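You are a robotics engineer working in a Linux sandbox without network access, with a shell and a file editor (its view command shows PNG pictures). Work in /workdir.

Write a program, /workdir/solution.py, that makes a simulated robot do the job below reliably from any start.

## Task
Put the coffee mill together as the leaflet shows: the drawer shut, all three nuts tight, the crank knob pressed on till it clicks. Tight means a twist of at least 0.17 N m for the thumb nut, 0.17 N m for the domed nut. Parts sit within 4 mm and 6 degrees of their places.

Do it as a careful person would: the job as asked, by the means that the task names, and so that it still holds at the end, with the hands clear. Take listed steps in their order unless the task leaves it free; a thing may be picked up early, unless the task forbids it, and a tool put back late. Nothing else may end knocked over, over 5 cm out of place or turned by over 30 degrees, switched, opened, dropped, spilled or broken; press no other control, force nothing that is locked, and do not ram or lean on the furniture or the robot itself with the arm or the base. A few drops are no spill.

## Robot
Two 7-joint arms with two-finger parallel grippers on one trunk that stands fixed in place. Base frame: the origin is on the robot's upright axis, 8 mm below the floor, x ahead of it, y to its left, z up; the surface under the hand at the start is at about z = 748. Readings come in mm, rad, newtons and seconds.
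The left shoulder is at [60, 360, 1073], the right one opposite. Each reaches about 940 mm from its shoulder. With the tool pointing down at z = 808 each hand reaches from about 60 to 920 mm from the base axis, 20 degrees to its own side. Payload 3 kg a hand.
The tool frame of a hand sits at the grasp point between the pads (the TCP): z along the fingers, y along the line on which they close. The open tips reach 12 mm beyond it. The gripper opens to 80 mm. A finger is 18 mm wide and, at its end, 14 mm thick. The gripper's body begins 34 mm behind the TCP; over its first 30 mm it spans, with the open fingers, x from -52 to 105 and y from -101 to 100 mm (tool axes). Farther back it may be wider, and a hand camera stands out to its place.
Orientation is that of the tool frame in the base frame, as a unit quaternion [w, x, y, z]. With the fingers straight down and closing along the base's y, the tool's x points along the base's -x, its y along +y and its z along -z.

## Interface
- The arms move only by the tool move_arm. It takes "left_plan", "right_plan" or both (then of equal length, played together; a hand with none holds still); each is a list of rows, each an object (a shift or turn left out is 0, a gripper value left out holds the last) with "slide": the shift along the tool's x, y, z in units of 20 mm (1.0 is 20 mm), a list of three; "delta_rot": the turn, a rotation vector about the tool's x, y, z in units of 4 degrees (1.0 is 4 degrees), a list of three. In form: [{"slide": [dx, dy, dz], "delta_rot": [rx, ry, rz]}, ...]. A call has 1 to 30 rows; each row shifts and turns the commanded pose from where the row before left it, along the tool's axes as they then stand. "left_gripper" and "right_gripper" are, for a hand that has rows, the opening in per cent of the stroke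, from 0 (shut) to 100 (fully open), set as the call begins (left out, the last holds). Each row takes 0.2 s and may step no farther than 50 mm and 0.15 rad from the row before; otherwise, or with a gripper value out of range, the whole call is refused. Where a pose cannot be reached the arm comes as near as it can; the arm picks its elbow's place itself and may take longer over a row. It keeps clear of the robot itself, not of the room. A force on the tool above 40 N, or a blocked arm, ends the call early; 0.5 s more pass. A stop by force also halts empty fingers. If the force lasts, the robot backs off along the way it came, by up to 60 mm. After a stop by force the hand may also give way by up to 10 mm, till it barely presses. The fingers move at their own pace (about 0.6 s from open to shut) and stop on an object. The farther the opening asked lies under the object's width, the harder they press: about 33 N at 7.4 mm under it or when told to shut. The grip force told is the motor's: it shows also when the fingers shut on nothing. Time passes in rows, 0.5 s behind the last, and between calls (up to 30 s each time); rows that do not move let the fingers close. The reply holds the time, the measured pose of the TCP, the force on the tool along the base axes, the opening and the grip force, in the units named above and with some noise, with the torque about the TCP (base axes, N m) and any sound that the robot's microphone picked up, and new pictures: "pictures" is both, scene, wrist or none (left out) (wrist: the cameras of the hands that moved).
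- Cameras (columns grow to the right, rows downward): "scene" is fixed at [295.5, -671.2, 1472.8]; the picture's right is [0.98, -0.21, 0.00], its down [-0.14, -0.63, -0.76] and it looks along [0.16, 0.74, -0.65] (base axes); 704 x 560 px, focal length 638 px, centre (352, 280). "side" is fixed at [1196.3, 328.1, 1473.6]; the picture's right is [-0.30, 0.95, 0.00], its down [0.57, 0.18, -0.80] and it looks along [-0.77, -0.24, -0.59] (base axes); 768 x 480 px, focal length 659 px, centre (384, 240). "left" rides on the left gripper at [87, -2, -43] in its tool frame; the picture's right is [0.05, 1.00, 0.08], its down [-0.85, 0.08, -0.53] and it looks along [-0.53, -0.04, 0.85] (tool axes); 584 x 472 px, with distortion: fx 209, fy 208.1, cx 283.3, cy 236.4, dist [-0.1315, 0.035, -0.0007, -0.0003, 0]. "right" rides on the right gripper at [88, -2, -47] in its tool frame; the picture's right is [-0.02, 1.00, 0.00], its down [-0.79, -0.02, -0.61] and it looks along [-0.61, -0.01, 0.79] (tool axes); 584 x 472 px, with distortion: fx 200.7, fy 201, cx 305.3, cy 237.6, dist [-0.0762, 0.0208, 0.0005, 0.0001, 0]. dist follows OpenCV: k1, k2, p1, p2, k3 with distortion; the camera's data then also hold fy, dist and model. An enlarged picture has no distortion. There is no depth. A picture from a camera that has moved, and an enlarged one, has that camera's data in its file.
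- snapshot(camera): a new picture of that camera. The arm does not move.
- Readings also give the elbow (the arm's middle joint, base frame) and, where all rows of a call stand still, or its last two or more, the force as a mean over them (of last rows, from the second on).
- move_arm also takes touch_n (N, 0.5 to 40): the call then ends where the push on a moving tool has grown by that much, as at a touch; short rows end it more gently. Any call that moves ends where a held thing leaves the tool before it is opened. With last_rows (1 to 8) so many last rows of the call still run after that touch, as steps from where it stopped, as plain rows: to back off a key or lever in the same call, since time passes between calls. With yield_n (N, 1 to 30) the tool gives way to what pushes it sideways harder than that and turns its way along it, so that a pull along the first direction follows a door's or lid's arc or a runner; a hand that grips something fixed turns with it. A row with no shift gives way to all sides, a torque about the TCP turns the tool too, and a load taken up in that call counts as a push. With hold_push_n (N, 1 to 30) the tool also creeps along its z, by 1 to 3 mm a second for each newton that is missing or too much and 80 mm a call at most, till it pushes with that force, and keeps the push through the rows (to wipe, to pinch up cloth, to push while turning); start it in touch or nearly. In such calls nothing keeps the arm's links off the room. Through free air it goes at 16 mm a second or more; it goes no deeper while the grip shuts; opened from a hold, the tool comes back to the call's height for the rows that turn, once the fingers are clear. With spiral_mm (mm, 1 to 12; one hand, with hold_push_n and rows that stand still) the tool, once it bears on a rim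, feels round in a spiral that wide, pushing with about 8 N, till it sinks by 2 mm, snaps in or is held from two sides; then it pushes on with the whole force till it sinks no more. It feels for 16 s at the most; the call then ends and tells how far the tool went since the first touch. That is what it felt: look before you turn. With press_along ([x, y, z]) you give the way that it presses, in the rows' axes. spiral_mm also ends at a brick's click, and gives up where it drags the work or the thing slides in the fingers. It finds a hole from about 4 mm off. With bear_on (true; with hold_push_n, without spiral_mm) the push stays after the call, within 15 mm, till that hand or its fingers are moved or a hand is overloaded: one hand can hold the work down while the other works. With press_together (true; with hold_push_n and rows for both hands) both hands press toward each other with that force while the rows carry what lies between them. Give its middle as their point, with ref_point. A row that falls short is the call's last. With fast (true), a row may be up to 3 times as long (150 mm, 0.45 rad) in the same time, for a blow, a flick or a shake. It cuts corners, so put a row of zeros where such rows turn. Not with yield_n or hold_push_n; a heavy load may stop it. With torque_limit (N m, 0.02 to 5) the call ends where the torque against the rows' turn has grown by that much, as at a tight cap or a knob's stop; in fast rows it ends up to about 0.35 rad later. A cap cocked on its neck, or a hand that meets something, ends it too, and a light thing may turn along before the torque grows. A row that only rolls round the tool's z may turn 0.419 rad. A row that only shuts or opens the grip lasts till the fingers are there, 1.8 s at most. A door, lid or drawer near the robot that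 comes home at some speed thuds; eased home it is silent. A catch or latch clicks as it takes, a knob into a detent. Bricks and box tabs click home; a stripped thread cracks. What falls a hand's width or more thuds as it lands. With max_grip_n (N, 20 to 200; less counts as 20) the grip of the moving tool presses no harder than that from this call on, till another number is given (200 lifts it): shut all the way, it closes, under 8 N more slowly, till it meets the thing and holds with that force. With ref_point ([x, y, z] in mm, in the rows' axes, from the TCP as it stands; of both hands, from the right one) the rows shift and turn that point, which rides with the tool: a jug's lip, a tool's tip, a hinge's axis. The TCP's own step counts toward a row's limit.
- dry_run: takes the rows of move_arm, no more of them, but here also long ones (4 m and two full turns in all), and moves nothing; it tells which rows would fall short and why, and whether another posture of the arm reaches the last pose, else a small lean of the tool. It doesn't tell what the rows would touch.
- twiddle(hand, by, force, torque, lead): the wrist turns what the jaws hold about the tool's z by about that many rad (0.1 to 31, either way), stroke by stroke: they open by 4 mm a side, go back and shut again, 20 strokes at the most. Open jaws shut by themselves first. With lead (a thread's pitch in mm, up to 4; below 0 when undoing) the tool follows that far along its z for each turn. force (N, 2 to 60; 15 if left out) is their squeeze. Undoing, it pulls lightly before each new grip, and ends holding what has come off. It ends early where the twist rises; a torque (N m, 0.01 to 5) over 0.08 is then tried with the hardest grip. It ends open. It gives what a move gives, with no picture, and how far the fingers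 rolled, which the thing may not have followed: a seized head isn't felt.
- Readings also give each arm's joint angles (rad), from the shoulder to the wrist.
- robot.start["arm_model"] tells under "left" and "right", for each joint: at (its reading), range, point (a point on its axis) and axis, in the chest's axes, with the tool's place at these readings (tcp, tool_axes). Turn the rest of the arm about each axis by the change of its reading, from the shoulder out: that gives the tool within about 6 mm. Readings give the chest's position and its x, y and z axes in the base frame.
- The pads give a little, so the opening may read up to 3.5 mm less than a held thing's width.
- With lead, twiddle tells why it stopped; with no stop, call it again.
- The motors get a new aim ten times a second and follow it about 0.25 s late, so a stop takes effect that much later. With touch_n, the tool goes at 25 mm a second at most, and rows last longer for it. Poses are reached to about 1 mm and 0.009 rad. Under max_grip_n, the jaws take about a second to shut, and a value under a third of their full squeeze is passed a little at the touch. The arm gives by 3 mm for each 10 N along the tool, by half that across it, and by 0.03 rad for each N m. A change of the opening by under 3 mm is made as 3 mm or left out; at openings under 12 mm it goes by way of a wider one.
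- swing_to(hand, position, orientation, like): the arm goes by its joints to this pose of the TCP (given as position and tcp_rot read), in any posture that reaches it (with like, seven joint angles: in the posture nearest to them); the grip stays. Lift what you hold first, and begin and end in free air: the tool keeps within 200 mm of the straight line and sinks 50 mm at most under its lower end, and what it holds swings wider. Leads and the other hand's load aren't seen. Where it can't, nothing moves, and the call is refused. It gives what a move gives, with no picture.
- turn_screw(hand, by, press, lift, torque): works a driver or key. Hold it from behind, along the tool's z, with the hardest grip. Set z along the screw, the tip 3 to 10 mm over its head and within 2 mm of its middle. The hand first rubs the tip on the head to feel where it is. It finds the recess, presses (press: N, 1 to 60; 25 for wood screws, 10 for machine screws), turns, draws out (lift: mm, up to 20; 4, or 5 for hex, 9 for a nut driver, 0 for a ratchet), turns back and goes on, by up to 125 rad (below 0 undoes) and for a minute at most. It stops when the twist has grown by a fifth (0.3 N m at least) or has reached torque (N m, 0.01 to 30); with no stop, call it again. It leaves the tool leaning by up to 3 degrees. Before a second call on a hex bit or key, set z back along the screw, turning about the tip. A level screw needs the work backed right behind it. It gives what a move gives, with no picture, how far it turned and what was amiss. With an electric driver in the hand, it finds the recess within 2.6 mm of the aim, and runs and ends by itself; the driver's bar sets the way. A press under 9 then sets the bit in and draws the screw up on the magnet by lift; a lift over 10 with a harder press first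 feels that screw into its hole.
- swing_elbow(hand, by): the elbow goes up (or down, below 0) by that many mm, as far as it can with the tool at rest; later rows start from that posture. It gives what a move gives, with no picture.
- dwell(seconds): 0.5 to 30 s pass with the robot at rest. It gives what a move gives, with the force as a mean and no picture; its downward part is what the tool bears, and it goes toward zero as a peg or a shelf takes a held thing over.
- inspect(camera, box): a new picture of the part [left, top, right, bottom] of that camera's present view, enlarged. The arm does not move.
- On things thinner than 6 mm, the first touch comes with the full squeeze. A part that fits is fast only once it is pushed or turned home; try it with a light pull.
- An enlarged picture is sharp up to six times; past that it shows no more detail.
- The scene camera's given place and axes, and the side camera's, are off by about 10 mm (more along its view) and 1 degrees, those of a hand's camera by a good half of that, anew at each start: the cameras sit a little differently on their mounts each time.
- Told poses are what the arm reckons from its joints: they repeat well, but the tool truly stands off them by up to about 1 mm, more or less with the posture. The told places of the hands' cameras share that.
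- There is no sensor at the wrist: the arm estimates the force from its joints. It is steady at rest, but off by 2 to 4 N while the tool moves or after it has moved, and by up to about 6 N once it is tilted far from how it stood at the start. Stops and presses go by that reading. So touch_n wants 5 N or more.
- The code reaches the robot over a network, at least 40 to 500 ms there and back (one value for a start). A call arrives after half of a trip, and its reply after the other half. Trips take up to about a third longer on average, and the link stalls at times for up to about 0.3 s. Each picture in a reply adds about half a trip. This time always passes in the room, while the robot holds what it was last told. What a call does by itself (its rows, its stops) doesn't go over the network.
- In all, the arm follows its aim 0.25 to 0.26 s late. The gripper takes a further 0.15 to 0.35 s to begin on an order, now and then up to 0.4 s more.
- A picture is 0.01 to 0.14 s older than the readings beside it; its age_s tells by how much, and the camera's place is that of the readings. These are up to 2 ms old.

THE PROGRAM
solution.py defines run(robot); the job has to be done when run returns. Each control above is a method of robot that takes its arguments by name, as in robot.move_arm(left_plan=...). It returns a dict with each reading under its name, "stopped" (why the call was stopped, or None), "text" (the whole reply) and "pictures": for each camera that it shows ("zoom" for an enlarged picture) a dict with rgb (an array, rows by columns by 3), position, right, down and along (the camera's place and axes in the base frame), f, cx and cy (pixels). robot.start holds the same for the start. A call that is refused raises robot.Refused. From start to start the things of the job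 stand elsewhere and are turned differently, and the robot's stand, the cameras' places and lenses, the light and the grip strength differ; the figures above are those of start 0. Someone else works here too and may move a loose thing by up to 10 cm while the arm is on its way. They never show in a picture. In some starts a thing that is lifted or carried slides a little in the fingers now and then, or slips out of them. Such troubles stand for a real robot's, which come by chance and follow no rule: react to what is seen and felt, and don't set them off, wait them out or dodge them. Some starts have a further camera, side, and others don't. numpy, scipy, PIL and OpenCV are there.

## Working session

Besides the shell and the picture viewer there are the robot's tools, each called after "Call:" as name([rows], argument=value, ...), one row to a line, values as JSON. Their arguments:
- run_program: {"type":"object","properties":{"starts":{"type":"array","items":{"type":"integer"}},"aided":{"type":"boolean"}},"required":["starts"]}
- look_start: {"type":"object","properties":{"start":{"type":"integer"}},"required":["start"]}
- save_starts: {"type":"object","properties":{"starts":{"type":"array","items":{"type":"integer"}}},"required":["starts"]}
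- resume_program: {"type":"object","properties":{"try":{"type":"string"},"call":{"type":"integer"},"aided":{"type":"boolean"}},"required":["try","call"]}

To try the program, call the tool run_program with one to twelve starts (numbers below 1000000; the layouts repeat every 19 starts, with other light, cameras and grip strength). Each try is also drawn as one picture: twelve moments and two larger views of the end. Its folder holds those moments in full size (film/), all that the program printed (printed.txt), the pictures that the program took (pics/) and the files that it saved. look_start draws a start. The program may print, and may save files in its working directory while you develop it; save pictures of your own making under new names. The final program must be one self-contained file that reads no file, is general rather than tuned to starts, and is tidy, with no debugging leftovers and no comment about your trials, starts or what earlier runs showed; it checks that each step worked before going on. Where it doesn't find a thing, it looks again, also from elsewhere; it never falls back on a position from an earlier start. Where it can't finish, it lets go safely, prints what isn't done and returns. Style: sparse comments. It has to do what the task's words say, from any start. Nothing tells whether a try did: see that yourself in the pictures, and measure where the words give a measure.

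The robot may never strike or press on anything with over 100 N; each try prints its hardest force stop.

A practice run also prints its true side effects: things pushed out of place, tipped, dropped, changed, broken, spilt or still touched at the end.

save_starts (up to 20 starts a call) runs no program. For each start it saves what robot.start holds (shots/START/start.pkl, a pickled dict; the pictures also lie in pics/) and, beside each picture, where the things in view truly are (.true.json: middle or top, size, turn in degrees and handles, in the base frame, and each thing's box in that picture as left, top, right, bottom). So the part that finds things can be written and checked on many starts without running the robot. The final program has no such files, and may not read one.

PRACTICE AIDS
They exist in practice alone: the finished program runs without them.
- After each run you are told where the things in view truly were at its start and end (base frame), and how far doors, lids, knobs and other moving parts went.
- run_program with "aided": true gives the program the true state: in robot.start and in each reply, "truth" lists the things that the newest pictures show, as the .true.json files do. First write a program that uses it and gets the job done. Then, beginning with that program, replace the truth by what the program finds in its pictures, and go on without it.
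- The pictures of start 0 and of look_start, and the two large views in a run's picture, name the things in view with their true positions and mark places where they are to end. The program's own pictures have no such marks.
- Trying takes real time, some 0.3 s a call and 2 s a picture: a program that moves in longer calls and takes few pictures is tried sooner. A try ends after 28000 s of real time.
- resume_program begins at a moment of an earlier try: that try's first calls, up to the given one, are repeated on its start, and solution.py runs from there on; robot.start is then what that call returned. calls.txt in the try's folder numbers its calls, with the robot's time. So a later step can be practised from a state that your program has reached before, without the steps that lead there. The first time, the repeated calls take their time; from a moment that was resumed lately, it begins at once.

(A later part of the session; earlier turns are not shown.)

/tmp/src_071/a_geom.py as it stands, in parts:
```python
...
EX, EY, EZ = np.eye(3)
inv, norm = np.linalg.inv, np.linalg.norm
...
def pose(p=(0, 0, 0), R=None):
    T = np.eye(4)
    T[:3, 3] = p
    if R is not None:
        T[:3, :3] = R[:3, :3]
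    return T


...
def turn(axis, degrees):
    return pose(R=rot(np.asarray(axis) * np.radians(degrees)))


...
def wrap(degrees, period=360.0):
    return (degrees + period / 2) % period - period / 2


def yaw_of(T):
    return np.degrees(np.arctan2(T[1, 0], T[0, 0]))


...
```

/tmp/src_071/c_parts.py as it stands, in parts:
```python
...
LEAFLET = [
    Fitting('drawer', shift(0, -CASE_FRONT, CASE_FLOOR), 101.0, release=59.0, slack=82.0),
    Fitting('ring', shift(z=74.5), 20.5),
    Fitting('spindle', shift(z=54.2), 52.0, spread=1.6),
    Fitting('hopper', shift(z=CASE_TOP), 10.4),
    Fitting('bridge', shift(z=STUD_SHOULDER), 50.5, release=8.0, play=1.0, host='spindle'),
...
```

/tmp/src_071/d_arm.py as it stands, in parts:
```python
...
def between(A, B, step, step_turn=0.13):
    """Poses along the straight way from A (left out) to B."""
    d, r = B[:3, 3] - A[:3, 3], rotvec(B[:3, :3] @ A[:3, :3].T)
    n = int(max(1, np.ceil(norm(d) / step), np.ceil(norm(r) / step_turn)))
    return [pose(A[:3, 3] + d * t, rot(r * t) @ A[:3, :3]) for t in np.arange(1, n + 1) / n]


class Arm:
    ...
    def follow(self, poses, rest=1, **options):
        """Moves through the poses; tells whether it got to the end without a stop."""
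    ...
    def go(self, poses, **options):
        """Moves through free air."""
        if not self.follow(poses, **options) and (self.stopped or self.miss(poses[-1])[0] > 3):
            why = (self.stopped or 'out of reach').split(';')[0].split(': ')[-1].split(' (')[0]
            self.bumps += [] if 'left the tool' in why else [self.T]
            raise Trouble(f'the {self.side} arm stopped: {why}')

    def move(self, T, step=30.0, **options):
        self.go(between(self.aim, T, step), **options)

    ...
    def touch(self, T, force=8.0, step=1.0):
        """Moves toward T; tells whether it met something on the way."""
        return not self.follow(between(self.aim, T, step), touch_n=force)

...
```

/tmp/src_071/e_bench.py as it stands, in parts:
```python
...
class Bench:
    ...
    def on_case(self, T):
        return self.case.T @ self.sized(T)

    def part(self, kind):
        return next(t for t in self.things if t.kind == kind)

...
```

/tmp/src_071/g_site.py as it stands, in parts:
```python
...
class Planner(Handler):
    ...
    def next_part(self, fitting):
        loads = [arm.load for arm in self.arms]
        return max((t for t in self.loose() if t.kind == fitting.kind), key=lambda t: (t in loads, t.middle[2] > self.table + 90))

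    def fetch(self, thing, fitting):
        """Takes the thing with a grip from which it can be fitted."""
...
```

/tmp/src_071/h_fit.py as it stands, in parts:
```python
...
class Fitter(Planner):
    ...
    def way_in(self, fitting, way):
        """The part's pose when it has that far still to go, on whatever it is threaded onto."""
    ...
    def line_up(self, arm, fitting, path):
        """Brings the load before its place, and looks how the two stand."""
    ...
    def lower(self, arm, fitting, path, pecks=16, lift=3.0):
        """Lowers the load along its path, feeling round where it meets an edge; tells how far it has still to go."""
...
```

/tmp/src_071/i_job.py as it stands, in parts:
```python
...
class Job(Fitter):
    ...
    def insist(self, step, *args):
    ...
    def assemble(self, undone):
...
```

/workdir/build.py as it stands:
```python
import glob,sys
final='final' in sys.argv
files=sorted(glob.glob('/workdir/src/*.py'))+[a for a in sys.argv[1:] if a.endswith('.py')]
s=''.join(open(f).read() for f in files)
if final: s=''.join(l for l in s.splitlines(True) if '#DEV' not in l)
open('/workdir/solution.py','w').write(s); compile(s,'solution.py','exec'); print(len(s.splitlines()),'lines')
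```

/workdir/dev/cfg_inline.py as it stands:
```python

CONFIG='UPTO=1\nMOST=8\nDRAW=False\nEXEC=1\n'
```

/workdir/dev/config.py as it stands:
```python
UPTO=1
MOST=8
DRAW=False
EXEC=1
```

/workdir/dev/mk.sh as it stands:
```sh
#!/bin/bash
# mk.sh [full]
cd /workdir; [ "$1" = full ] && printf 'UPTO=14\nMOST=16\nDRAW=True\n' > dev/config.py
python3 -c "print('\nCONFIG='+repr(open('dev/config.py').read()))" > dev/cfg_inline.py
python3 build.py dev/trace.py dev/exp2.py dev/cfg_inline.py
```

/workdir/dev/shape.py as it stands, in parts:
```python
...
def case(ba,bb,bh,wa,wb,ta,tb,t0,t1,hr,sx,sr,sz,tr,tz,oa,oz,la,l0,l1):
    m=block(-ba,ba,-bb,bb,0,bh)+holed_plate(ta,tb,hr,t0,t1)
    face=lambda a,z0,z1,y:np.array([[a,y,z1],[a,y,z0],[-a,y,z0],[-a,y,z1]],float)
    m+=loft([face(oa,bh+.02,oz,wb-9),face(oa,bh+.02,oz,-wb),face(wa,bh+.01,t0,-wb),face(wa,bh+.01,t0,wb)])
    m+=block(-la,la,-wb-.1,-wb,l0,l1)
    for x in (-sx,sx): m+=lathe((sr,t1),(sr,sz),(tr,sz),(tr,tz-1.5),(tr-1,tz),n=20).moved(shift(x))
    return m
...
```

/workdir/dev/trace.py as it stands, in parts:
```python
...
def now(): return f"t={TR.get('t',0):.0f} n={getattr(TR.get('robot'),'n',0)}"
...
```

View /workdir/v/a.png

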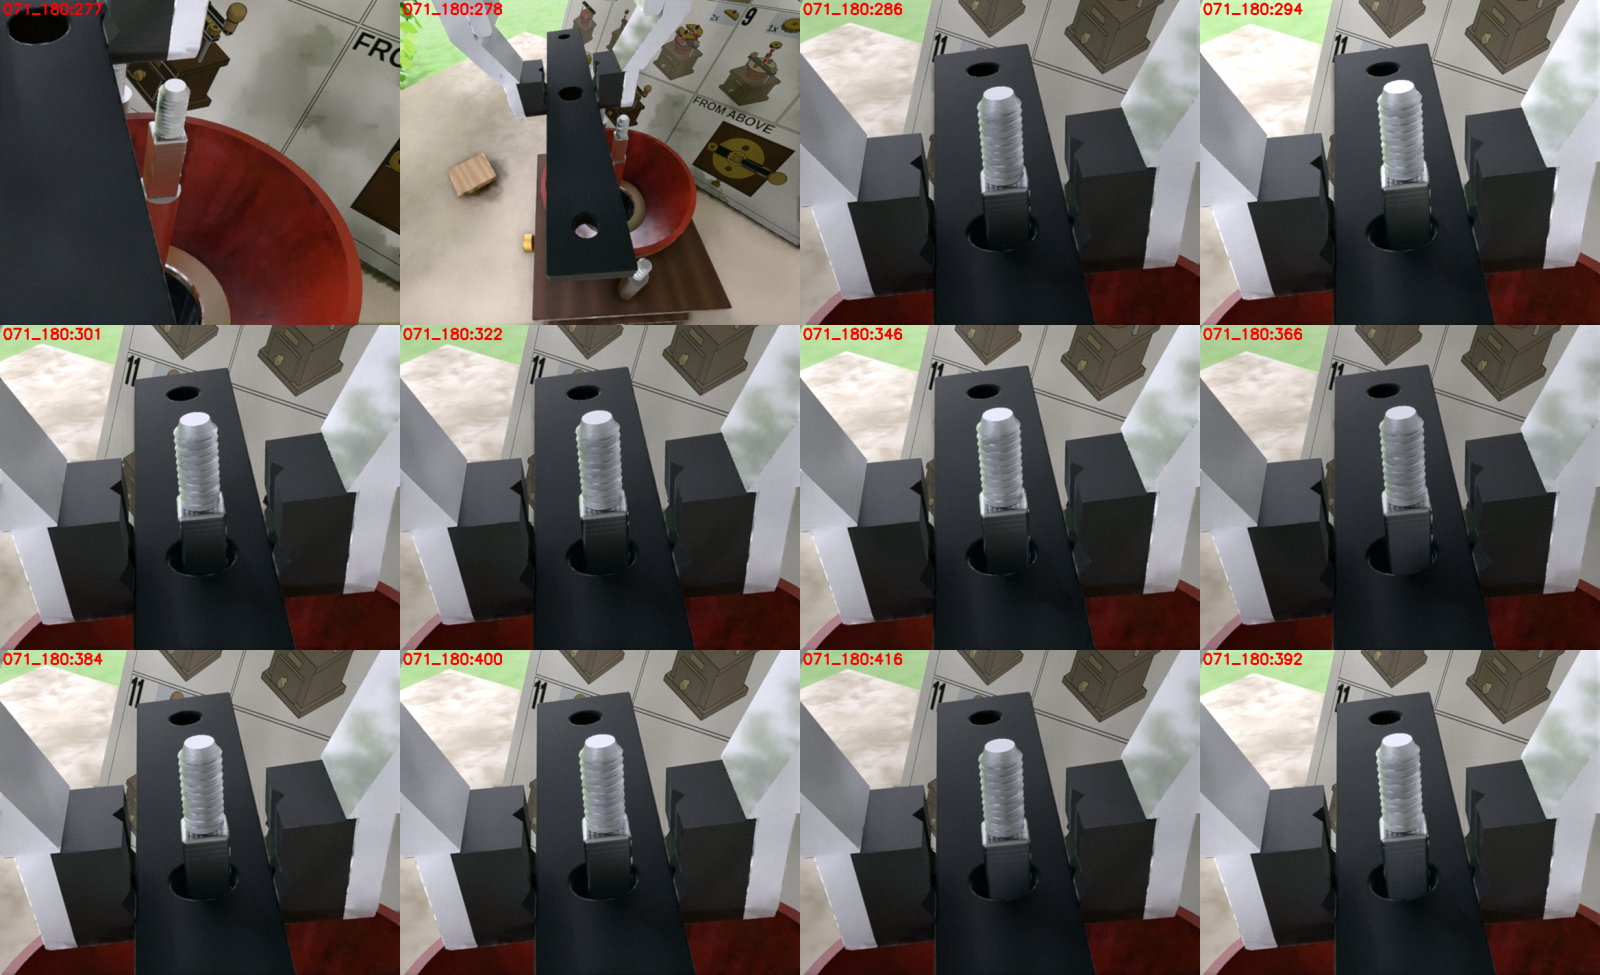

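```bash
cd /workdir && cat > dev/steps.py <<'E'
B.insist(B.make_room)
B.assemble(LEAFLET[:4])
fitting=LEAFLET[4]; thing=B.next_part(fitting); rng=np.random.default_rng(int(B.table*100))
def trial(k):
    hold=B.fetch(thing,fitting)
    arm, way_round = hold.arm, pose(R=inv(B.on_case(fitting.seat)) @ hold.T)
    path=lambda way: B.way_in(fitting, way) @ way_round
    L=lambda: (arm.T @ arm.hold - path(0.0))[2, 3]
    B.line_up(arm,fitting,path); sp=B.part('spindle')
    left=B.lower(arm,fitting._replace(release=27*B.scale,play=0.0),path,6)
    yaw=yaw_of(sp.T)-yaw_of(B.case.T)
    print('TRIAL',k,'threaded',round(left,1),'square',round(wrap(yaw,90)))
    if left<30*B.scale:
      sp.T=B.on_case(LEAFLET[2].seat)@turn(EZ,yaw)
      for rep in range(3):
        arm.move(path(27*B.scale)@inv(arm.hold),2)
        arm.touch(path(17*B.scale)@inv(arm.hold),6)
        edge=L(); out=[]; A=(6,8,10)[(k+rep)%3]
        if edge>19.7*B.scale:
            tool=lambda r,p: path(edge-2)@turn(EX,r)@turn(EY,p)@inv(arm.hold)
            for r,p in ((0,0),(A,0),(-A,0),(A,0),(-A,0),(0,0),(0,4),(0,-4),(0,0),(A,0),(-A,0),(0,0)):
                ok=arm.follow(between(arm.aim,tool(r,p),2,0.035),touch_n=16)
                out.append(f'{r},{p}:{edge-L():.1f}/{norm(arm.force):.0f}{"" if ok else "!"}')
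                if edge-L()>1.7: break
            arm.follow(between(arm.aim,tool(0,0),2,0.035),touch_n=16)
            arm.touch(path(17*B.scale)@inv(arm.hold),6)
        print('ROCK',A,'edge',round(edge/B.scale,1),'->',round(L()/B.scale,1),' '.join(out))
    arm.go([path(way) @ inv(arm.hold) for way in np.arange(L() + 3, fitting.depth*B.scale + 16, 3)])
for k in range(4): B.insist(trial,k)
print('DONE',now())
E
printf 'UPTO=5\nMOST=8\nDRAW=False\nEXEC=1\n' > dev/config.py; dev/mk.sh
```

```text
2740 lines
```

Call:
run_program(starts=[180,184,171,169])

```text
start 180: the program ran to its end; ended at 731 s after 426 calls; force stops 0; side effects: wj mill bridge is still touched; picture: runs/072_start180/film.png
truly, at the start (base frame, mm): 
truly, at the end (base frame, mm): mill case middle [638.0, -14.0, 833.0], turned -137.0 degrees; grounds drawer middle [624.0, 2.0, 785.0], turned -137.0 degrees; burr ring middle [639.0, -15.0, 842.0], turned 163.0 degrees; burr spindle middle [638.0, -14.0, 876.0], turned 132.0 degrees; bean hopper middle [639.0, -15.0, 871.0], turned 50.0 degrees; bridge bar middle [637.0, -14.0, 964.0], turned 43.0 degrees; half lid middle [474.0, -270.0, 762.0], turned -126.0 degrees; half lid middle [561.0, -383.0, 762.0], turned -170.0 degrees; spacer sleeve middle [479.0, -5.0, 757.0], turned 134.0 degrees; setting ring middle [431.0, -144.0, 754.0], turned -133.0 degrees; crank arm middle [358.0, -362.0, 763.0], turned 5.0 degrees; thumb nut middle [328.0, 55.0, 756.0], turned -32.0 degrees; thumb nut middle [393.0, -96.0, 756.0], turned 70.0 degrees; domed nut middle [742.0, -240.0, 759.0], turned 66.0 degrees; crank knob middle [493.0, -446.0, 764.0], turned 109.0 degrees; leaflet middle [902.0, 25.0, 892.0],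 turned -98.0 degrees

start 184: the program ran to its end; ended at 732 s after 432 calls; force stops 0; side effects: wj mill bridge is still touched; picture: runs/072_start184/film.png
truly, at the start (base frame, mm): 
truly, at the end (base frame, mm): mill case middle [695.0, 367.0, 823.0], turned -57.0 degrees; grounds drawer middle [677.0, 355.0, 777.0], turned -57.0 degrees; burr ring middle [696.0, 367.0, 832.0], turned 64.0 degrees; burr spindle middle [695.0, 367.0, 865.0], turned 31.0 degrees; bean hopper middle [696.0, 367.0, 860.0], turned -41.0 degrees; bridge bar middle [694.0, 366.0, 952.0], turned -57.0 degrees; half lid middle [566.0, -191.0, 754.0], turned -2.0 degrees; half lid middle [784.0, -36.0, 754.0], turned 159.0 degrees; spacer sleeve middle [513.0, 214.0, 749.0], turned -106.0 degrees; setting ring middle [531.0, 436.0, 746.0], turned -157.0 degrees; crank arm middle [506.0, -50.0, 755.0], turned -23.0 degrees; thumb nut middle [637.0, 232.0, 749.0], turned -69.0 degrees; thumb nut middle [453.0, -149.0, 749.0], turned -169.0 degrees; domed nut middle [427.0, 92.0, 752.0], turned -38.0 degrees; crank knob middle [479.0, 150.0, 756.0], turned -63.0 degrees; leaflet middle [908.0, 442.0, 883.0], turned -82.0 degrees

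start 171: the program ran to its end; ended at 955 s after 456 calls; force stops 0; side effects: wj mill bridge is still touched; picture: runs/072_start171/film.png
truly, at the start (base frame, mm): mill case middle [518.0, 129.0, 829.0], turned -87.0 degrees; grounds drawer middle [349.0, 480.0, 771.0], turned 56.0 degrees; burr ring middle [494.0, 494.0, 764.0], turned -21.0 degrees; burr spindle middle [474.0, 357.0, 818.0], turned 75.0 degrees; bean hopper middle [331.0, 234.0, 771.0], turned -78.0 degrees; bridge bar middle [586.0, -109.0, 765.0], turned -116.0 degrees; half lid middle [371.0, -138.0, 760.0], turned -104.0 degrees; half lid middle [730.0, -178.0, 760.0], turned -74.0 degrees; spacer sleeve middle [336.0, -11.0, 754.0], turned 142.0 degrees; setting ring middle [647.0, 134.0, 752.0], turned -1.0 degrees; crank arm middle [301.0, 41.0, 760.0], turned -98.0 degrees; thumb nut middle [667.0, 73.0, 754.0], turned 68.0 degrees; thumb nut middle [616.0, -193.0, 754.0], turned 39.0 degrees; domed nut middle [666.0, -218.0, 757.0], turned 74.0 degrees; crank knob middle [476.0, -273.0, 762.0], turned -137.0 degrees; parts rest middle [563.0, -98.0, 754.0], turned -116.0 degrees
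truly, at the end (base frame, mm): mill case middle [540.0, 128.0, 829.0], turned -73.0 degrees; grounds drawer middle [519.0, 122.0, 783.0], turned -73.0 degrees; burr ring middle [540.0, 128.0, 838.0], turned -33.0 degrees; burr spindle middle [540.0, 128.0, 872.0], turned 17.0 degrees; bean hopper middle [539.0, 128.0, 867.0], turned -84.0 degrees; bridge bar middle [540.0, 128.0, 961.0], turned -73.0 degrees; half lid middle [371.0, -138.0, 760.0], turned -104.0 degrees; half lid middle [730.0, -178.0, 760.0], turned -74.0 degrees; spacer sleeve middle [336.0, -11.0, 754.0], turned 142.0 degrees; setting ring middle [603.0, 410.0, 752.0], turned 27.0 degrees; crank arm middle [301.0, 41.0, 760.0], turned -98.0 degrees; thumb nut middle [667.0, 73.0, 754.0], turned 68.0 degrees; thumb nut middle [616.0, -193.0, 754.0], turned 39.0 degrees; domed nut middle [666.0, -218.0, 757.0], turned 74.0 degrees; crank knob middle [476.0, -273.0, 762.0], turned -137.0 degrees; spindle holder middle [489.0, 286.0, 759.0], turned -61.0 degrees

start 169: the program ran to its end; ended at 653 s after 385 calls; force stops 0; side effects: wj mill bridge is still touched; picture: runs/072_start169/film.png
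truly, at the start (base frame, mm): mill case middle [483.0, 63.0, 832.0], turned -108.0 degrees; grounds drawer middle [479.0, 256.0, 772.0], turned 148.0 degrees; burr ring middle [595.0, 352.0, 765.0], turned 69.0 degrees; burr spindle middle [768.0, 278.0, 821.0], turned -161.0 degrees; bean hopper middle [457.0, 473.0, 773.0], turned -130.0 degrees; bridge bar middle [597.0, -126.0, 766.0], turned 76.0 degrees; half lid middle [531.0, -330.0, 761.0], turned 162.0 degrees; half lid middle [316.0, -184.0, 761.0], turned -15.0 degrees; spacer sleeve middle [350.0, 165.0, 755.0], turned -166.0 degrees; setting ring middle [397.0, -91.0, 752.0], turned 116.0 degrees; crank arm middle [654.0, 12.0, 761.0], turned -104.0 degrees; thumb nut middle [459.0, -239.0, 755.0], turned 61.0 degrees; thumb nut middle [419.0, -195.0, 755.0], turned -80.0 degrees; domed nut middle [682.0, -153.0, 758.0], turned 21.0 degrees; crank knob middle [356.0, -275.0, 763.0], turned 115.0 degrees; spindle holder middle [644.0, 266.0, 760.0], turned -134.0 degrees
truly, at the end (base frame, mm): mill case middle [484.0, 62.0, 832.0], turned -152.0 degrees; grounds drawer middle [474.0, 81.0, 784.0], turned -152.0 degrees; burr ring middle [484.0, 61.0, 842.0], turned 4.0 degrees; burr spindle middle [484.0, 61.0, 877.0], turned -152.0 degrees; bean hopper middle [484.0, 62.0, 871.0], turned -146.0 degrees; bridge bar middle [485.0, 61.0, 968.0], turned 28.0 degrees; half lid middle [531.0, -330.0, 761.0], turned 162.0 degrees; half lid middle [316.0, -184.0, 761.0], turned -15.0 degrees; spacer sleeve middle [350.0, 165.0, 755.0], turned -166.0 degrees; setting ring middle [397.0, -91.0, 752.0], turned 116.0 degrees; crank arm middle [654.0, 12.0, 761.0], turned -104.0 degrees; thumb nut middle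 [459.0, -239.0, 755.0], turned 61.0 degrees; thumb nut middle [419.0, -195.0, 755.0], turned -80.0 degrees; domed nut middle [682.0, -153.0, 758.0], turned 21.0 degrees; crank knob middle [356.0, -275.0, 763.0], turned 115.0 degrees; parts rest middle [557.0, -132.0, 755.0], turned -114.0 degrees
```

```bash
cd /workdir && for s in 180 184 171 169; do echo "=== $s"; grep -E "TRIAL|ROCK|trying again|DONE|FAILED" runs/072_start$s/log.txt | cut -c1-190; done; grep -E "^  inhand|^  mill" runs/072_start180/log.txt | tail -16 | cut -c1-120
```

```text
=== 180
TRIAL 0 threaded 24.5 square 1
ROCK 6 edge 22.1 -> 22.1 0,0:0.1/3 6,0:0.5/4 -6,0:-0.4/3 6,0:0.7/3 -6,0:-0.3/3 0,0:0.3/4 0,4:-0.0/5 0,-4:-0.1/4 0,0:0.3/4 6,0:0.8/2 -6,0:-0.4/5 0,0:0.1/5
ROCK 8 edge 21.9 -> 21.9 0,0:0.0/3 8,0:1.0/2 -8,0:-0.7/3 8,0:0.9/2 -8,0:-0.6/7 0,0:-0.1/7 0,4:-0.2/4 0,-4:0.1/3 0,0:0.2/3 8,0:0.8/2 -8,0:-0.4/6 0,0:0.0/4
ROCK 10 edge 22.0 -> 16.7 0,0:0.1/6 10,0:1.4/3 -10,0:-0.5/6 10,0:1.2/3 -10,0:-0.6/6 0,0:0.3/6 0,4:0.2/5 0,-4:0.3/7 0,0:0.3/5 10,0:1.2/2 -10,0:-0.6/5 0,0:2.0/3
TRIAL 1 threaded 24.3 square 0
ROCK 8 edge 21.5 -> 17.1 0,0:-0.3/4 8,0:0.5/2 -8,0:-0.9/5 8,0:-0.7/4 -8,0:-0.4/6 0,0:-0.2/5 0,4:-0.4/4 0,-4:0.2/3 0,0:-0.1/3 8,0:2.6/2
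ROCK 10 edge 21.5 -> 16.6 0,0:0.0/3 10,0:2.1/3
ROCK 6 edge 20.9 -> 17.5 0,0:1.3/3 6,0:1.7/4 -6,0:1.3/2 6,0:1.4/2 -6,0:1.5/3 0,0:1.4/3 0,4:1.6/4 0,-4:0.9/2 0,0:1.5/2 6,0:1.7/1
TRIAL 2 threaded 24.9 square 1
ROCK 10 edge 21.8 -> 17.0 0,0:-0.1/2 10,0:-1.1/4 -10,0:2.2/2
ROCK 6 edge 21.6 -> 16.9 0,0:-0.2/5 6,0:1.6/2 -6,0:2.2/3
ROCK 8 edge 17.1 -> 17.1 
TRIAL 3 threaded 24.3 square 1
ROCK 6 edge 16.7 -> 16.7 
ROCK 8 edge 17.0 -> 17.0 
ROCK 10 edge 22.1 -> 16.4 0,0:-0.2/2 10,0:2.4/3
DONE t=731 n=426
=== 184
the left arm stopped: the held thing left the tool; trying again
the left arm stopped: the held thing left the tool; trying again
TRIAL 0 threaded 23.5 square -3
ROCK 6 edge 17.2 -> 17.2 
ROCK 8 edge 16.1 -> 16.1 
ROCK 10 edge 21.6 -> 16.8 0,0:0.0/5 10,0:2.7/1
TRIAL 1 threaded 23.4 square -2
ROCK 8 edge 21.0 -> 16.6 0,0:-0.0/6 8,0:0.6/3 -8,0:-0.7/6 8,0:0.5/2 -8,0:-0.6/5 0,0:0.0/6 0,4:0.2/6 0,-4:0.3/6 0,0:0.1/7 8,0:2.2/2
ROCK 10 edge 16.7 -> 16.7 
ROCK 6 edge 20.3 -> 17.8 0,0:1.2/2 6,0:1.5/2 -6,0:1.7/2
TRIAL 2 threaded 23.8 square -2
ROCK 10 edge 21.4 -> 17.0 0,0:0.1/5 10,0:2.0/3
ROCK 6 edge 21.3 -> 21.4 0,0:-0.1/5 6,0:0.4/5 -6,0:-0.6/4 6,0:0.2/4 -6,0:-0.7/5 0,0:-0.2/5 0,4:0.1/4 0,-4:-0.2/6 0,0:-0.0/5 6,0:0.6/4 -6,0:-0.6/3 0,0:-0.1/5
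ROCK 8 edge 16.7 -> 16.7 
TRIAL 3 threaded 23.5 square -1
ROCK 6 edge 21.3 -> 21.1 0,0:-0.1/6 6,0:0.6/3 -6,0:-0.2/5 6,0:0.6/4 -6,0:-0.2/3 0,0:0.1/4 0,4:0.1/3 0,-4:-0.1/4 0,0:0.1/6 6,0:0.6/5 -6,0:-0.4/5 0,0:0.2/6
ROCK 8 edge 17.3 -> 17.3 
ROCK 10 edge 16.9 -> 16.9 
DONE t=732 n=432
=== 171
the left arm stopped: the held thing left the tool; trying again
TRIAL 0 threaded 24.0 square -1
ROCK 6 edge 20.2 -> 18.0 0,0:0.9/2 6,0:1.1/2 -6,0:1.4/1 6,0:1.2/2 -6,0:1.0/1 0,0:0.7/1 0,4:1.1/2 0,-4:1.0/2 0,0:1.0/1 6,0:1.4/1 -6,0:0.7/1 0,0:1.2/2
ROCK 8 edge 21.2 -> 16.7 0,0:0.1/3 8,0:2.7/2
ROCK 10 edge 16.7 -> 16.7 
TRIAL 1 threaded 23.3 square 1
ROCK 8 edge 21.8 -> 16.5 0,0:0.0/4 8,0:2.2/2
ROCK 10 edge 21.8 -> 21.5 0,0:0.0/4 10,0:-0.7/4 -10,0:0.9/4 10,0:-0.6/5 -10,0:0.9/4 0,0:0.4/3 0,4:0.0/4 0,-4:0.2/4 0,0:-0.0/4 10,0:-0.5/6 -10,0:1.1/4 0,0:0.2/5
ROCK 6 edge 21.6 -> 21.4 0,0:0.0/5 6,0:-0.7/5 -6,0:0.5/3 6,0:-0.6/6 -6,0:0.7/1 0,0:0.0/4 0,4:-0.1/7 0,-4:0.1/4 0,0:0.1/4 6,0:-0.3/6 -6,0:0.6/3 0,0:0.1/6
TRIAL 2 threaded 23.2 square 0
ROCK 10 edge 21.7 -> 17.1 0,0:0.0/4 10,0:2.1/1
ROCK 6 edge 17.2 -> 17.2 
ROCK 8 edge 21.8 -> 17.0 0,0:1.6/1 8,0:2.6/1
TRIAL 3 threaded 23.1 square 0
ROCK 6 edge 20.6 -> 17.9 0,0:1.0/2 6,0:1.6/2 -6,0:0.9/2 6,0:1.2/1 -6,0:1.4/3 0,0:0.8/2 0,4:0.6/2 0,-4:0.6/2 0,0:0.9/2 6,0:1.6/3 -6,0:1.0/2 0,0:0.7/1
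ROCK 8 edge 20.5 -> 18.1 0,0:1.4/1 8,0:1.5/1 -8,0:0.6/1 8,0:1.3/1 -8,0:1.0/1 0,0:1.2/1 0,4:0.9/1 0,-4:1.0/1 0,0:0.7/1 8,0:1.0/2 -8,0:1.0/2 0,0:0.7/2
ROCK 10 edge 17.9 -> 17.9 
DONE t=955 n=456
=== 169
TRIAL 0 threaded 24.9 square 2
ROCK 6 edge 17.4 -> 17.4 
ROCK 8 edge 17.4 -> 17.4 
ROCK 10 edge 17.2 -> 17.2 
TRIAL 1 threaded 24.3 square 1
ROCK 8 edge 20.7 -> 18.0 0,0:1.3/2 8,0:1.6/2 -8,0:1.0/4 8,0:0.9/3 -8,0:1.3/4 0,0:0.7/4 0,4:0.8/4 0,-4:1.2/3 0,0:1.0/4 8,0:0.9/4 -8,0:1.0/4 0,0:1.4/3
ROCK 10 edge 17.6 -> 17.6 
ROCK 6 edge 17.7 -> 17.7 
TRIAL 2 threaded 23.9 square 2
ROCK 10 edge 21.4 -> 16.8 0,0:-0.0/2 10,0:-1.1/5 -10,0:2.0/4
ROCK 6 edge 21.5 -> 21.4 0,0:0.0/4 6,0:-0.6/4 -6,0:0.7/2 6,0:-0.7/4 -6,0:0.6/2 0,0:0.2/2 0,4:0.2/2 0,-4:-0.0/2 0,0:-0.1/2 6,0:-0.4/5 -6,0:0.6/2 0,0:0.1/2
ROCK 8 edge 21.6 -> 16.1 0,0:0.0/2 8,0:-0.6/4 -8,0:0.8/2 8,0:-0.4/3 -8,0:1.0/2 0,0:0.3/2 0,4:0.1/3 0,-4:0.9/2 0,0:0.2/3 8,0:2.3/4
TRIAL 3 threaded 24.2 square 1
ROCK 6 edge 21.5 -> 16.9 0,0:-0.4/1 6,0:-0.5/3 -6,0:2.3/2
ROCK 8 edge 21.7 -> 18.5 0,0:2.0/2
ROCK 10 edge 21.8 -> 16.4 0,0:0.0/2 10,0:1.0/2 -10,0:-0.7/4 10,0:2.4/3
DONE t=653 n=385
  inhand [-0.12 -0.81  0.36] yaw -0.2 tilt 0.2 0.72 21.2 vs grip [ 0.46 -0.6   0.05] yaw 0.2 tilt 0.4
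  mill [ 0.9   0.51 -0.14] yaw -0.1 tilt 0.0 0.7
  mill [-0.14 -0.14 -0.1 ] yaw 0.1 tilt 0.0 0.65
  inhand [0.39 0.45 0.47] yaw 0.2 tilt 0.1 0.72 21.2 vs grip [ 0.05 -0.15 -0.42] yaw -0.0 tilt 0.3
  inhand [-0.33  0.37  0.2 ] yaw -0.1 tilt 0.2 0.71 21.2 vs grip [ 0.43  0.22 -0.62] yaw 0.1 tilt 0.5
  mill [-0.13 -0.29  0.17] yaw 0.0 tilt 0.0 0.71
  mill [0.06 0.05 0.04] yaw -0.1 tilt 0.0 0.69
  inhand [ 0.29 -0.6  -0.03] yaw 0.1 tilt 0.2 0.71 21.2 vs grip [ 0.18 -0.38 -0.59] yaw 0.0 tilt 0.7
  inhand [-0.22  0.37  0.22] yaw -0.1 tilt 0.1 0.74 21.2 vs grip [ 0.4  -0.01 -0.81] yaw 0.1 tilt 0.6
  mill [ 0.14  0.11 -0.06] yaw -0.0 tilt 0.0 0.7
  mill [-0.03 -0.18  0.03] yaw 0.1 tilt 0.0 0.69
  inhand [ 0.12  0.05 -0.07] yaw 0.0 tilt 0.1 0.71 21.2 vs grip [ 0.3   0.04 -0.74] yaw 0.1 tilt 0.7
  inhand [-0.02 -0.3  -0.17] yaw 0.0 tilt 0.1 0.73 21.2 vs grip [ 0.34 -0.27 -0.57] yaw 0.1 tilt 0.8
  mill [-0.    0.22 -0.05] yaw 0.0 tilt 0.0 0.7
  mill [-0.01 -0.04 -0.04] yaw -0.0 tilt 0.0 0.7
  inhand [ 0.51 -0.09  0.74] yaw -0.0 tilt 0.4 0.72 21.2 vs grip [-0.25 -0.36 -1.32] yaw 0.1 tilt 0.4
```

```bash
cd /workdir && ls && wc -l src/*.py /tmp/final_3.py solution.py && diff -r src /tmp/src_071 && echo same && cat dev/steps.py
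```

```text
__pycache__
build.py
dev
lib0.py
pics
runs
shots
solution.py
src
start0
v
   164 src/a_geom.py
   297 src/b_vision.py
   177 src/c_parts.py
   303 src/d_arm.py
   238 src/e_bench.py
   390 src/e_survey.py
   323 src/f_hands.py
   203 src/g_site.py
   453 src/h_fit.py
   107 src/i_job.py
  2603 /tmp/final_3.py
  2740 solution.py
  7998 total
same
B.insist(B.make_room)
B.assemble(LEAFLET[:4])
fitting=LEAFLET[4]; thing=B.next_part(fitting); rng=np.random.default_rng(int(B.table*100))
def trial(k):
    hold=B.fetch(thing,fitting)
    arm, way_round = hold.arm, pose(R=inv(B.on_case(fitting.seat)) @ hold.T)
    path=lambda way: B.way_in(fitting, way) @ way_round
    L=lambda: (arm.T @ arm.hold - path(0.0))[2, 3]
    B.line_up(arm,fitting,path); sp=B.part('spindle')
    left=B.lower(arm,fitting._replace(release=27*B.scale,play=0.0),path,6)
    yaw=yaw_of(sp.T)-yaw_of(B.case.T)
    print('TRIAL',k,'threaded',round(left,1),'square',round(wrap(yaw,90)))
    if left<30*B.scale:
      sp.T=B.on_case(LEAFLET[2].seat)@turn(EZ,yaw)
      for rep in range(3):
        arm.move(path(27*B.scale)@inv(arm.hold),2)
        arm.touch(path(17*B.scale)@inv(arm.hold),6)
        edge=L(); out=[]; A=(6,8,10)[(k+rep)%3]
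        if edge>19.7*B.scale:
            tool=lambda r,p: path(edge-2)@turn(EX,r)@turn(EY,p)@inv(arm.hold)
            for r,p in ((0,0),(A,0),(-A,0),(A,0),(-A,0),(0,0),(0,4),(0,-4),(0,0),(A,0),(-A,0),(0,0)):
                ok=arm.follow(between(arm.aim,tool(r,p),2,0.035),touch_n=16)
                out.append(f'{r},{p}:{edge-L():.1f}/{norm(arm.force):.0f}{"" if ok else "!"}')
                if edge-L()>1.7: break
            arm.follow(between(arm.aim,tool(0,0),2,0.035),touch_n=16)
            arm.touch(path(17*B.scale)@inv(arm.hold),6)
        print('ROCK',A,'edge',round(edge/B.scale,1),'->',round(L()/B.scale,1),' '.join(out))
    arm.go([path(way) @ inv(arm.hold) for way in np.arange(L() + 3, fitting.depth*B.scale + 16, 3)])
for k in range(4): B.insist(trial,k)
print('DONE',now())
```

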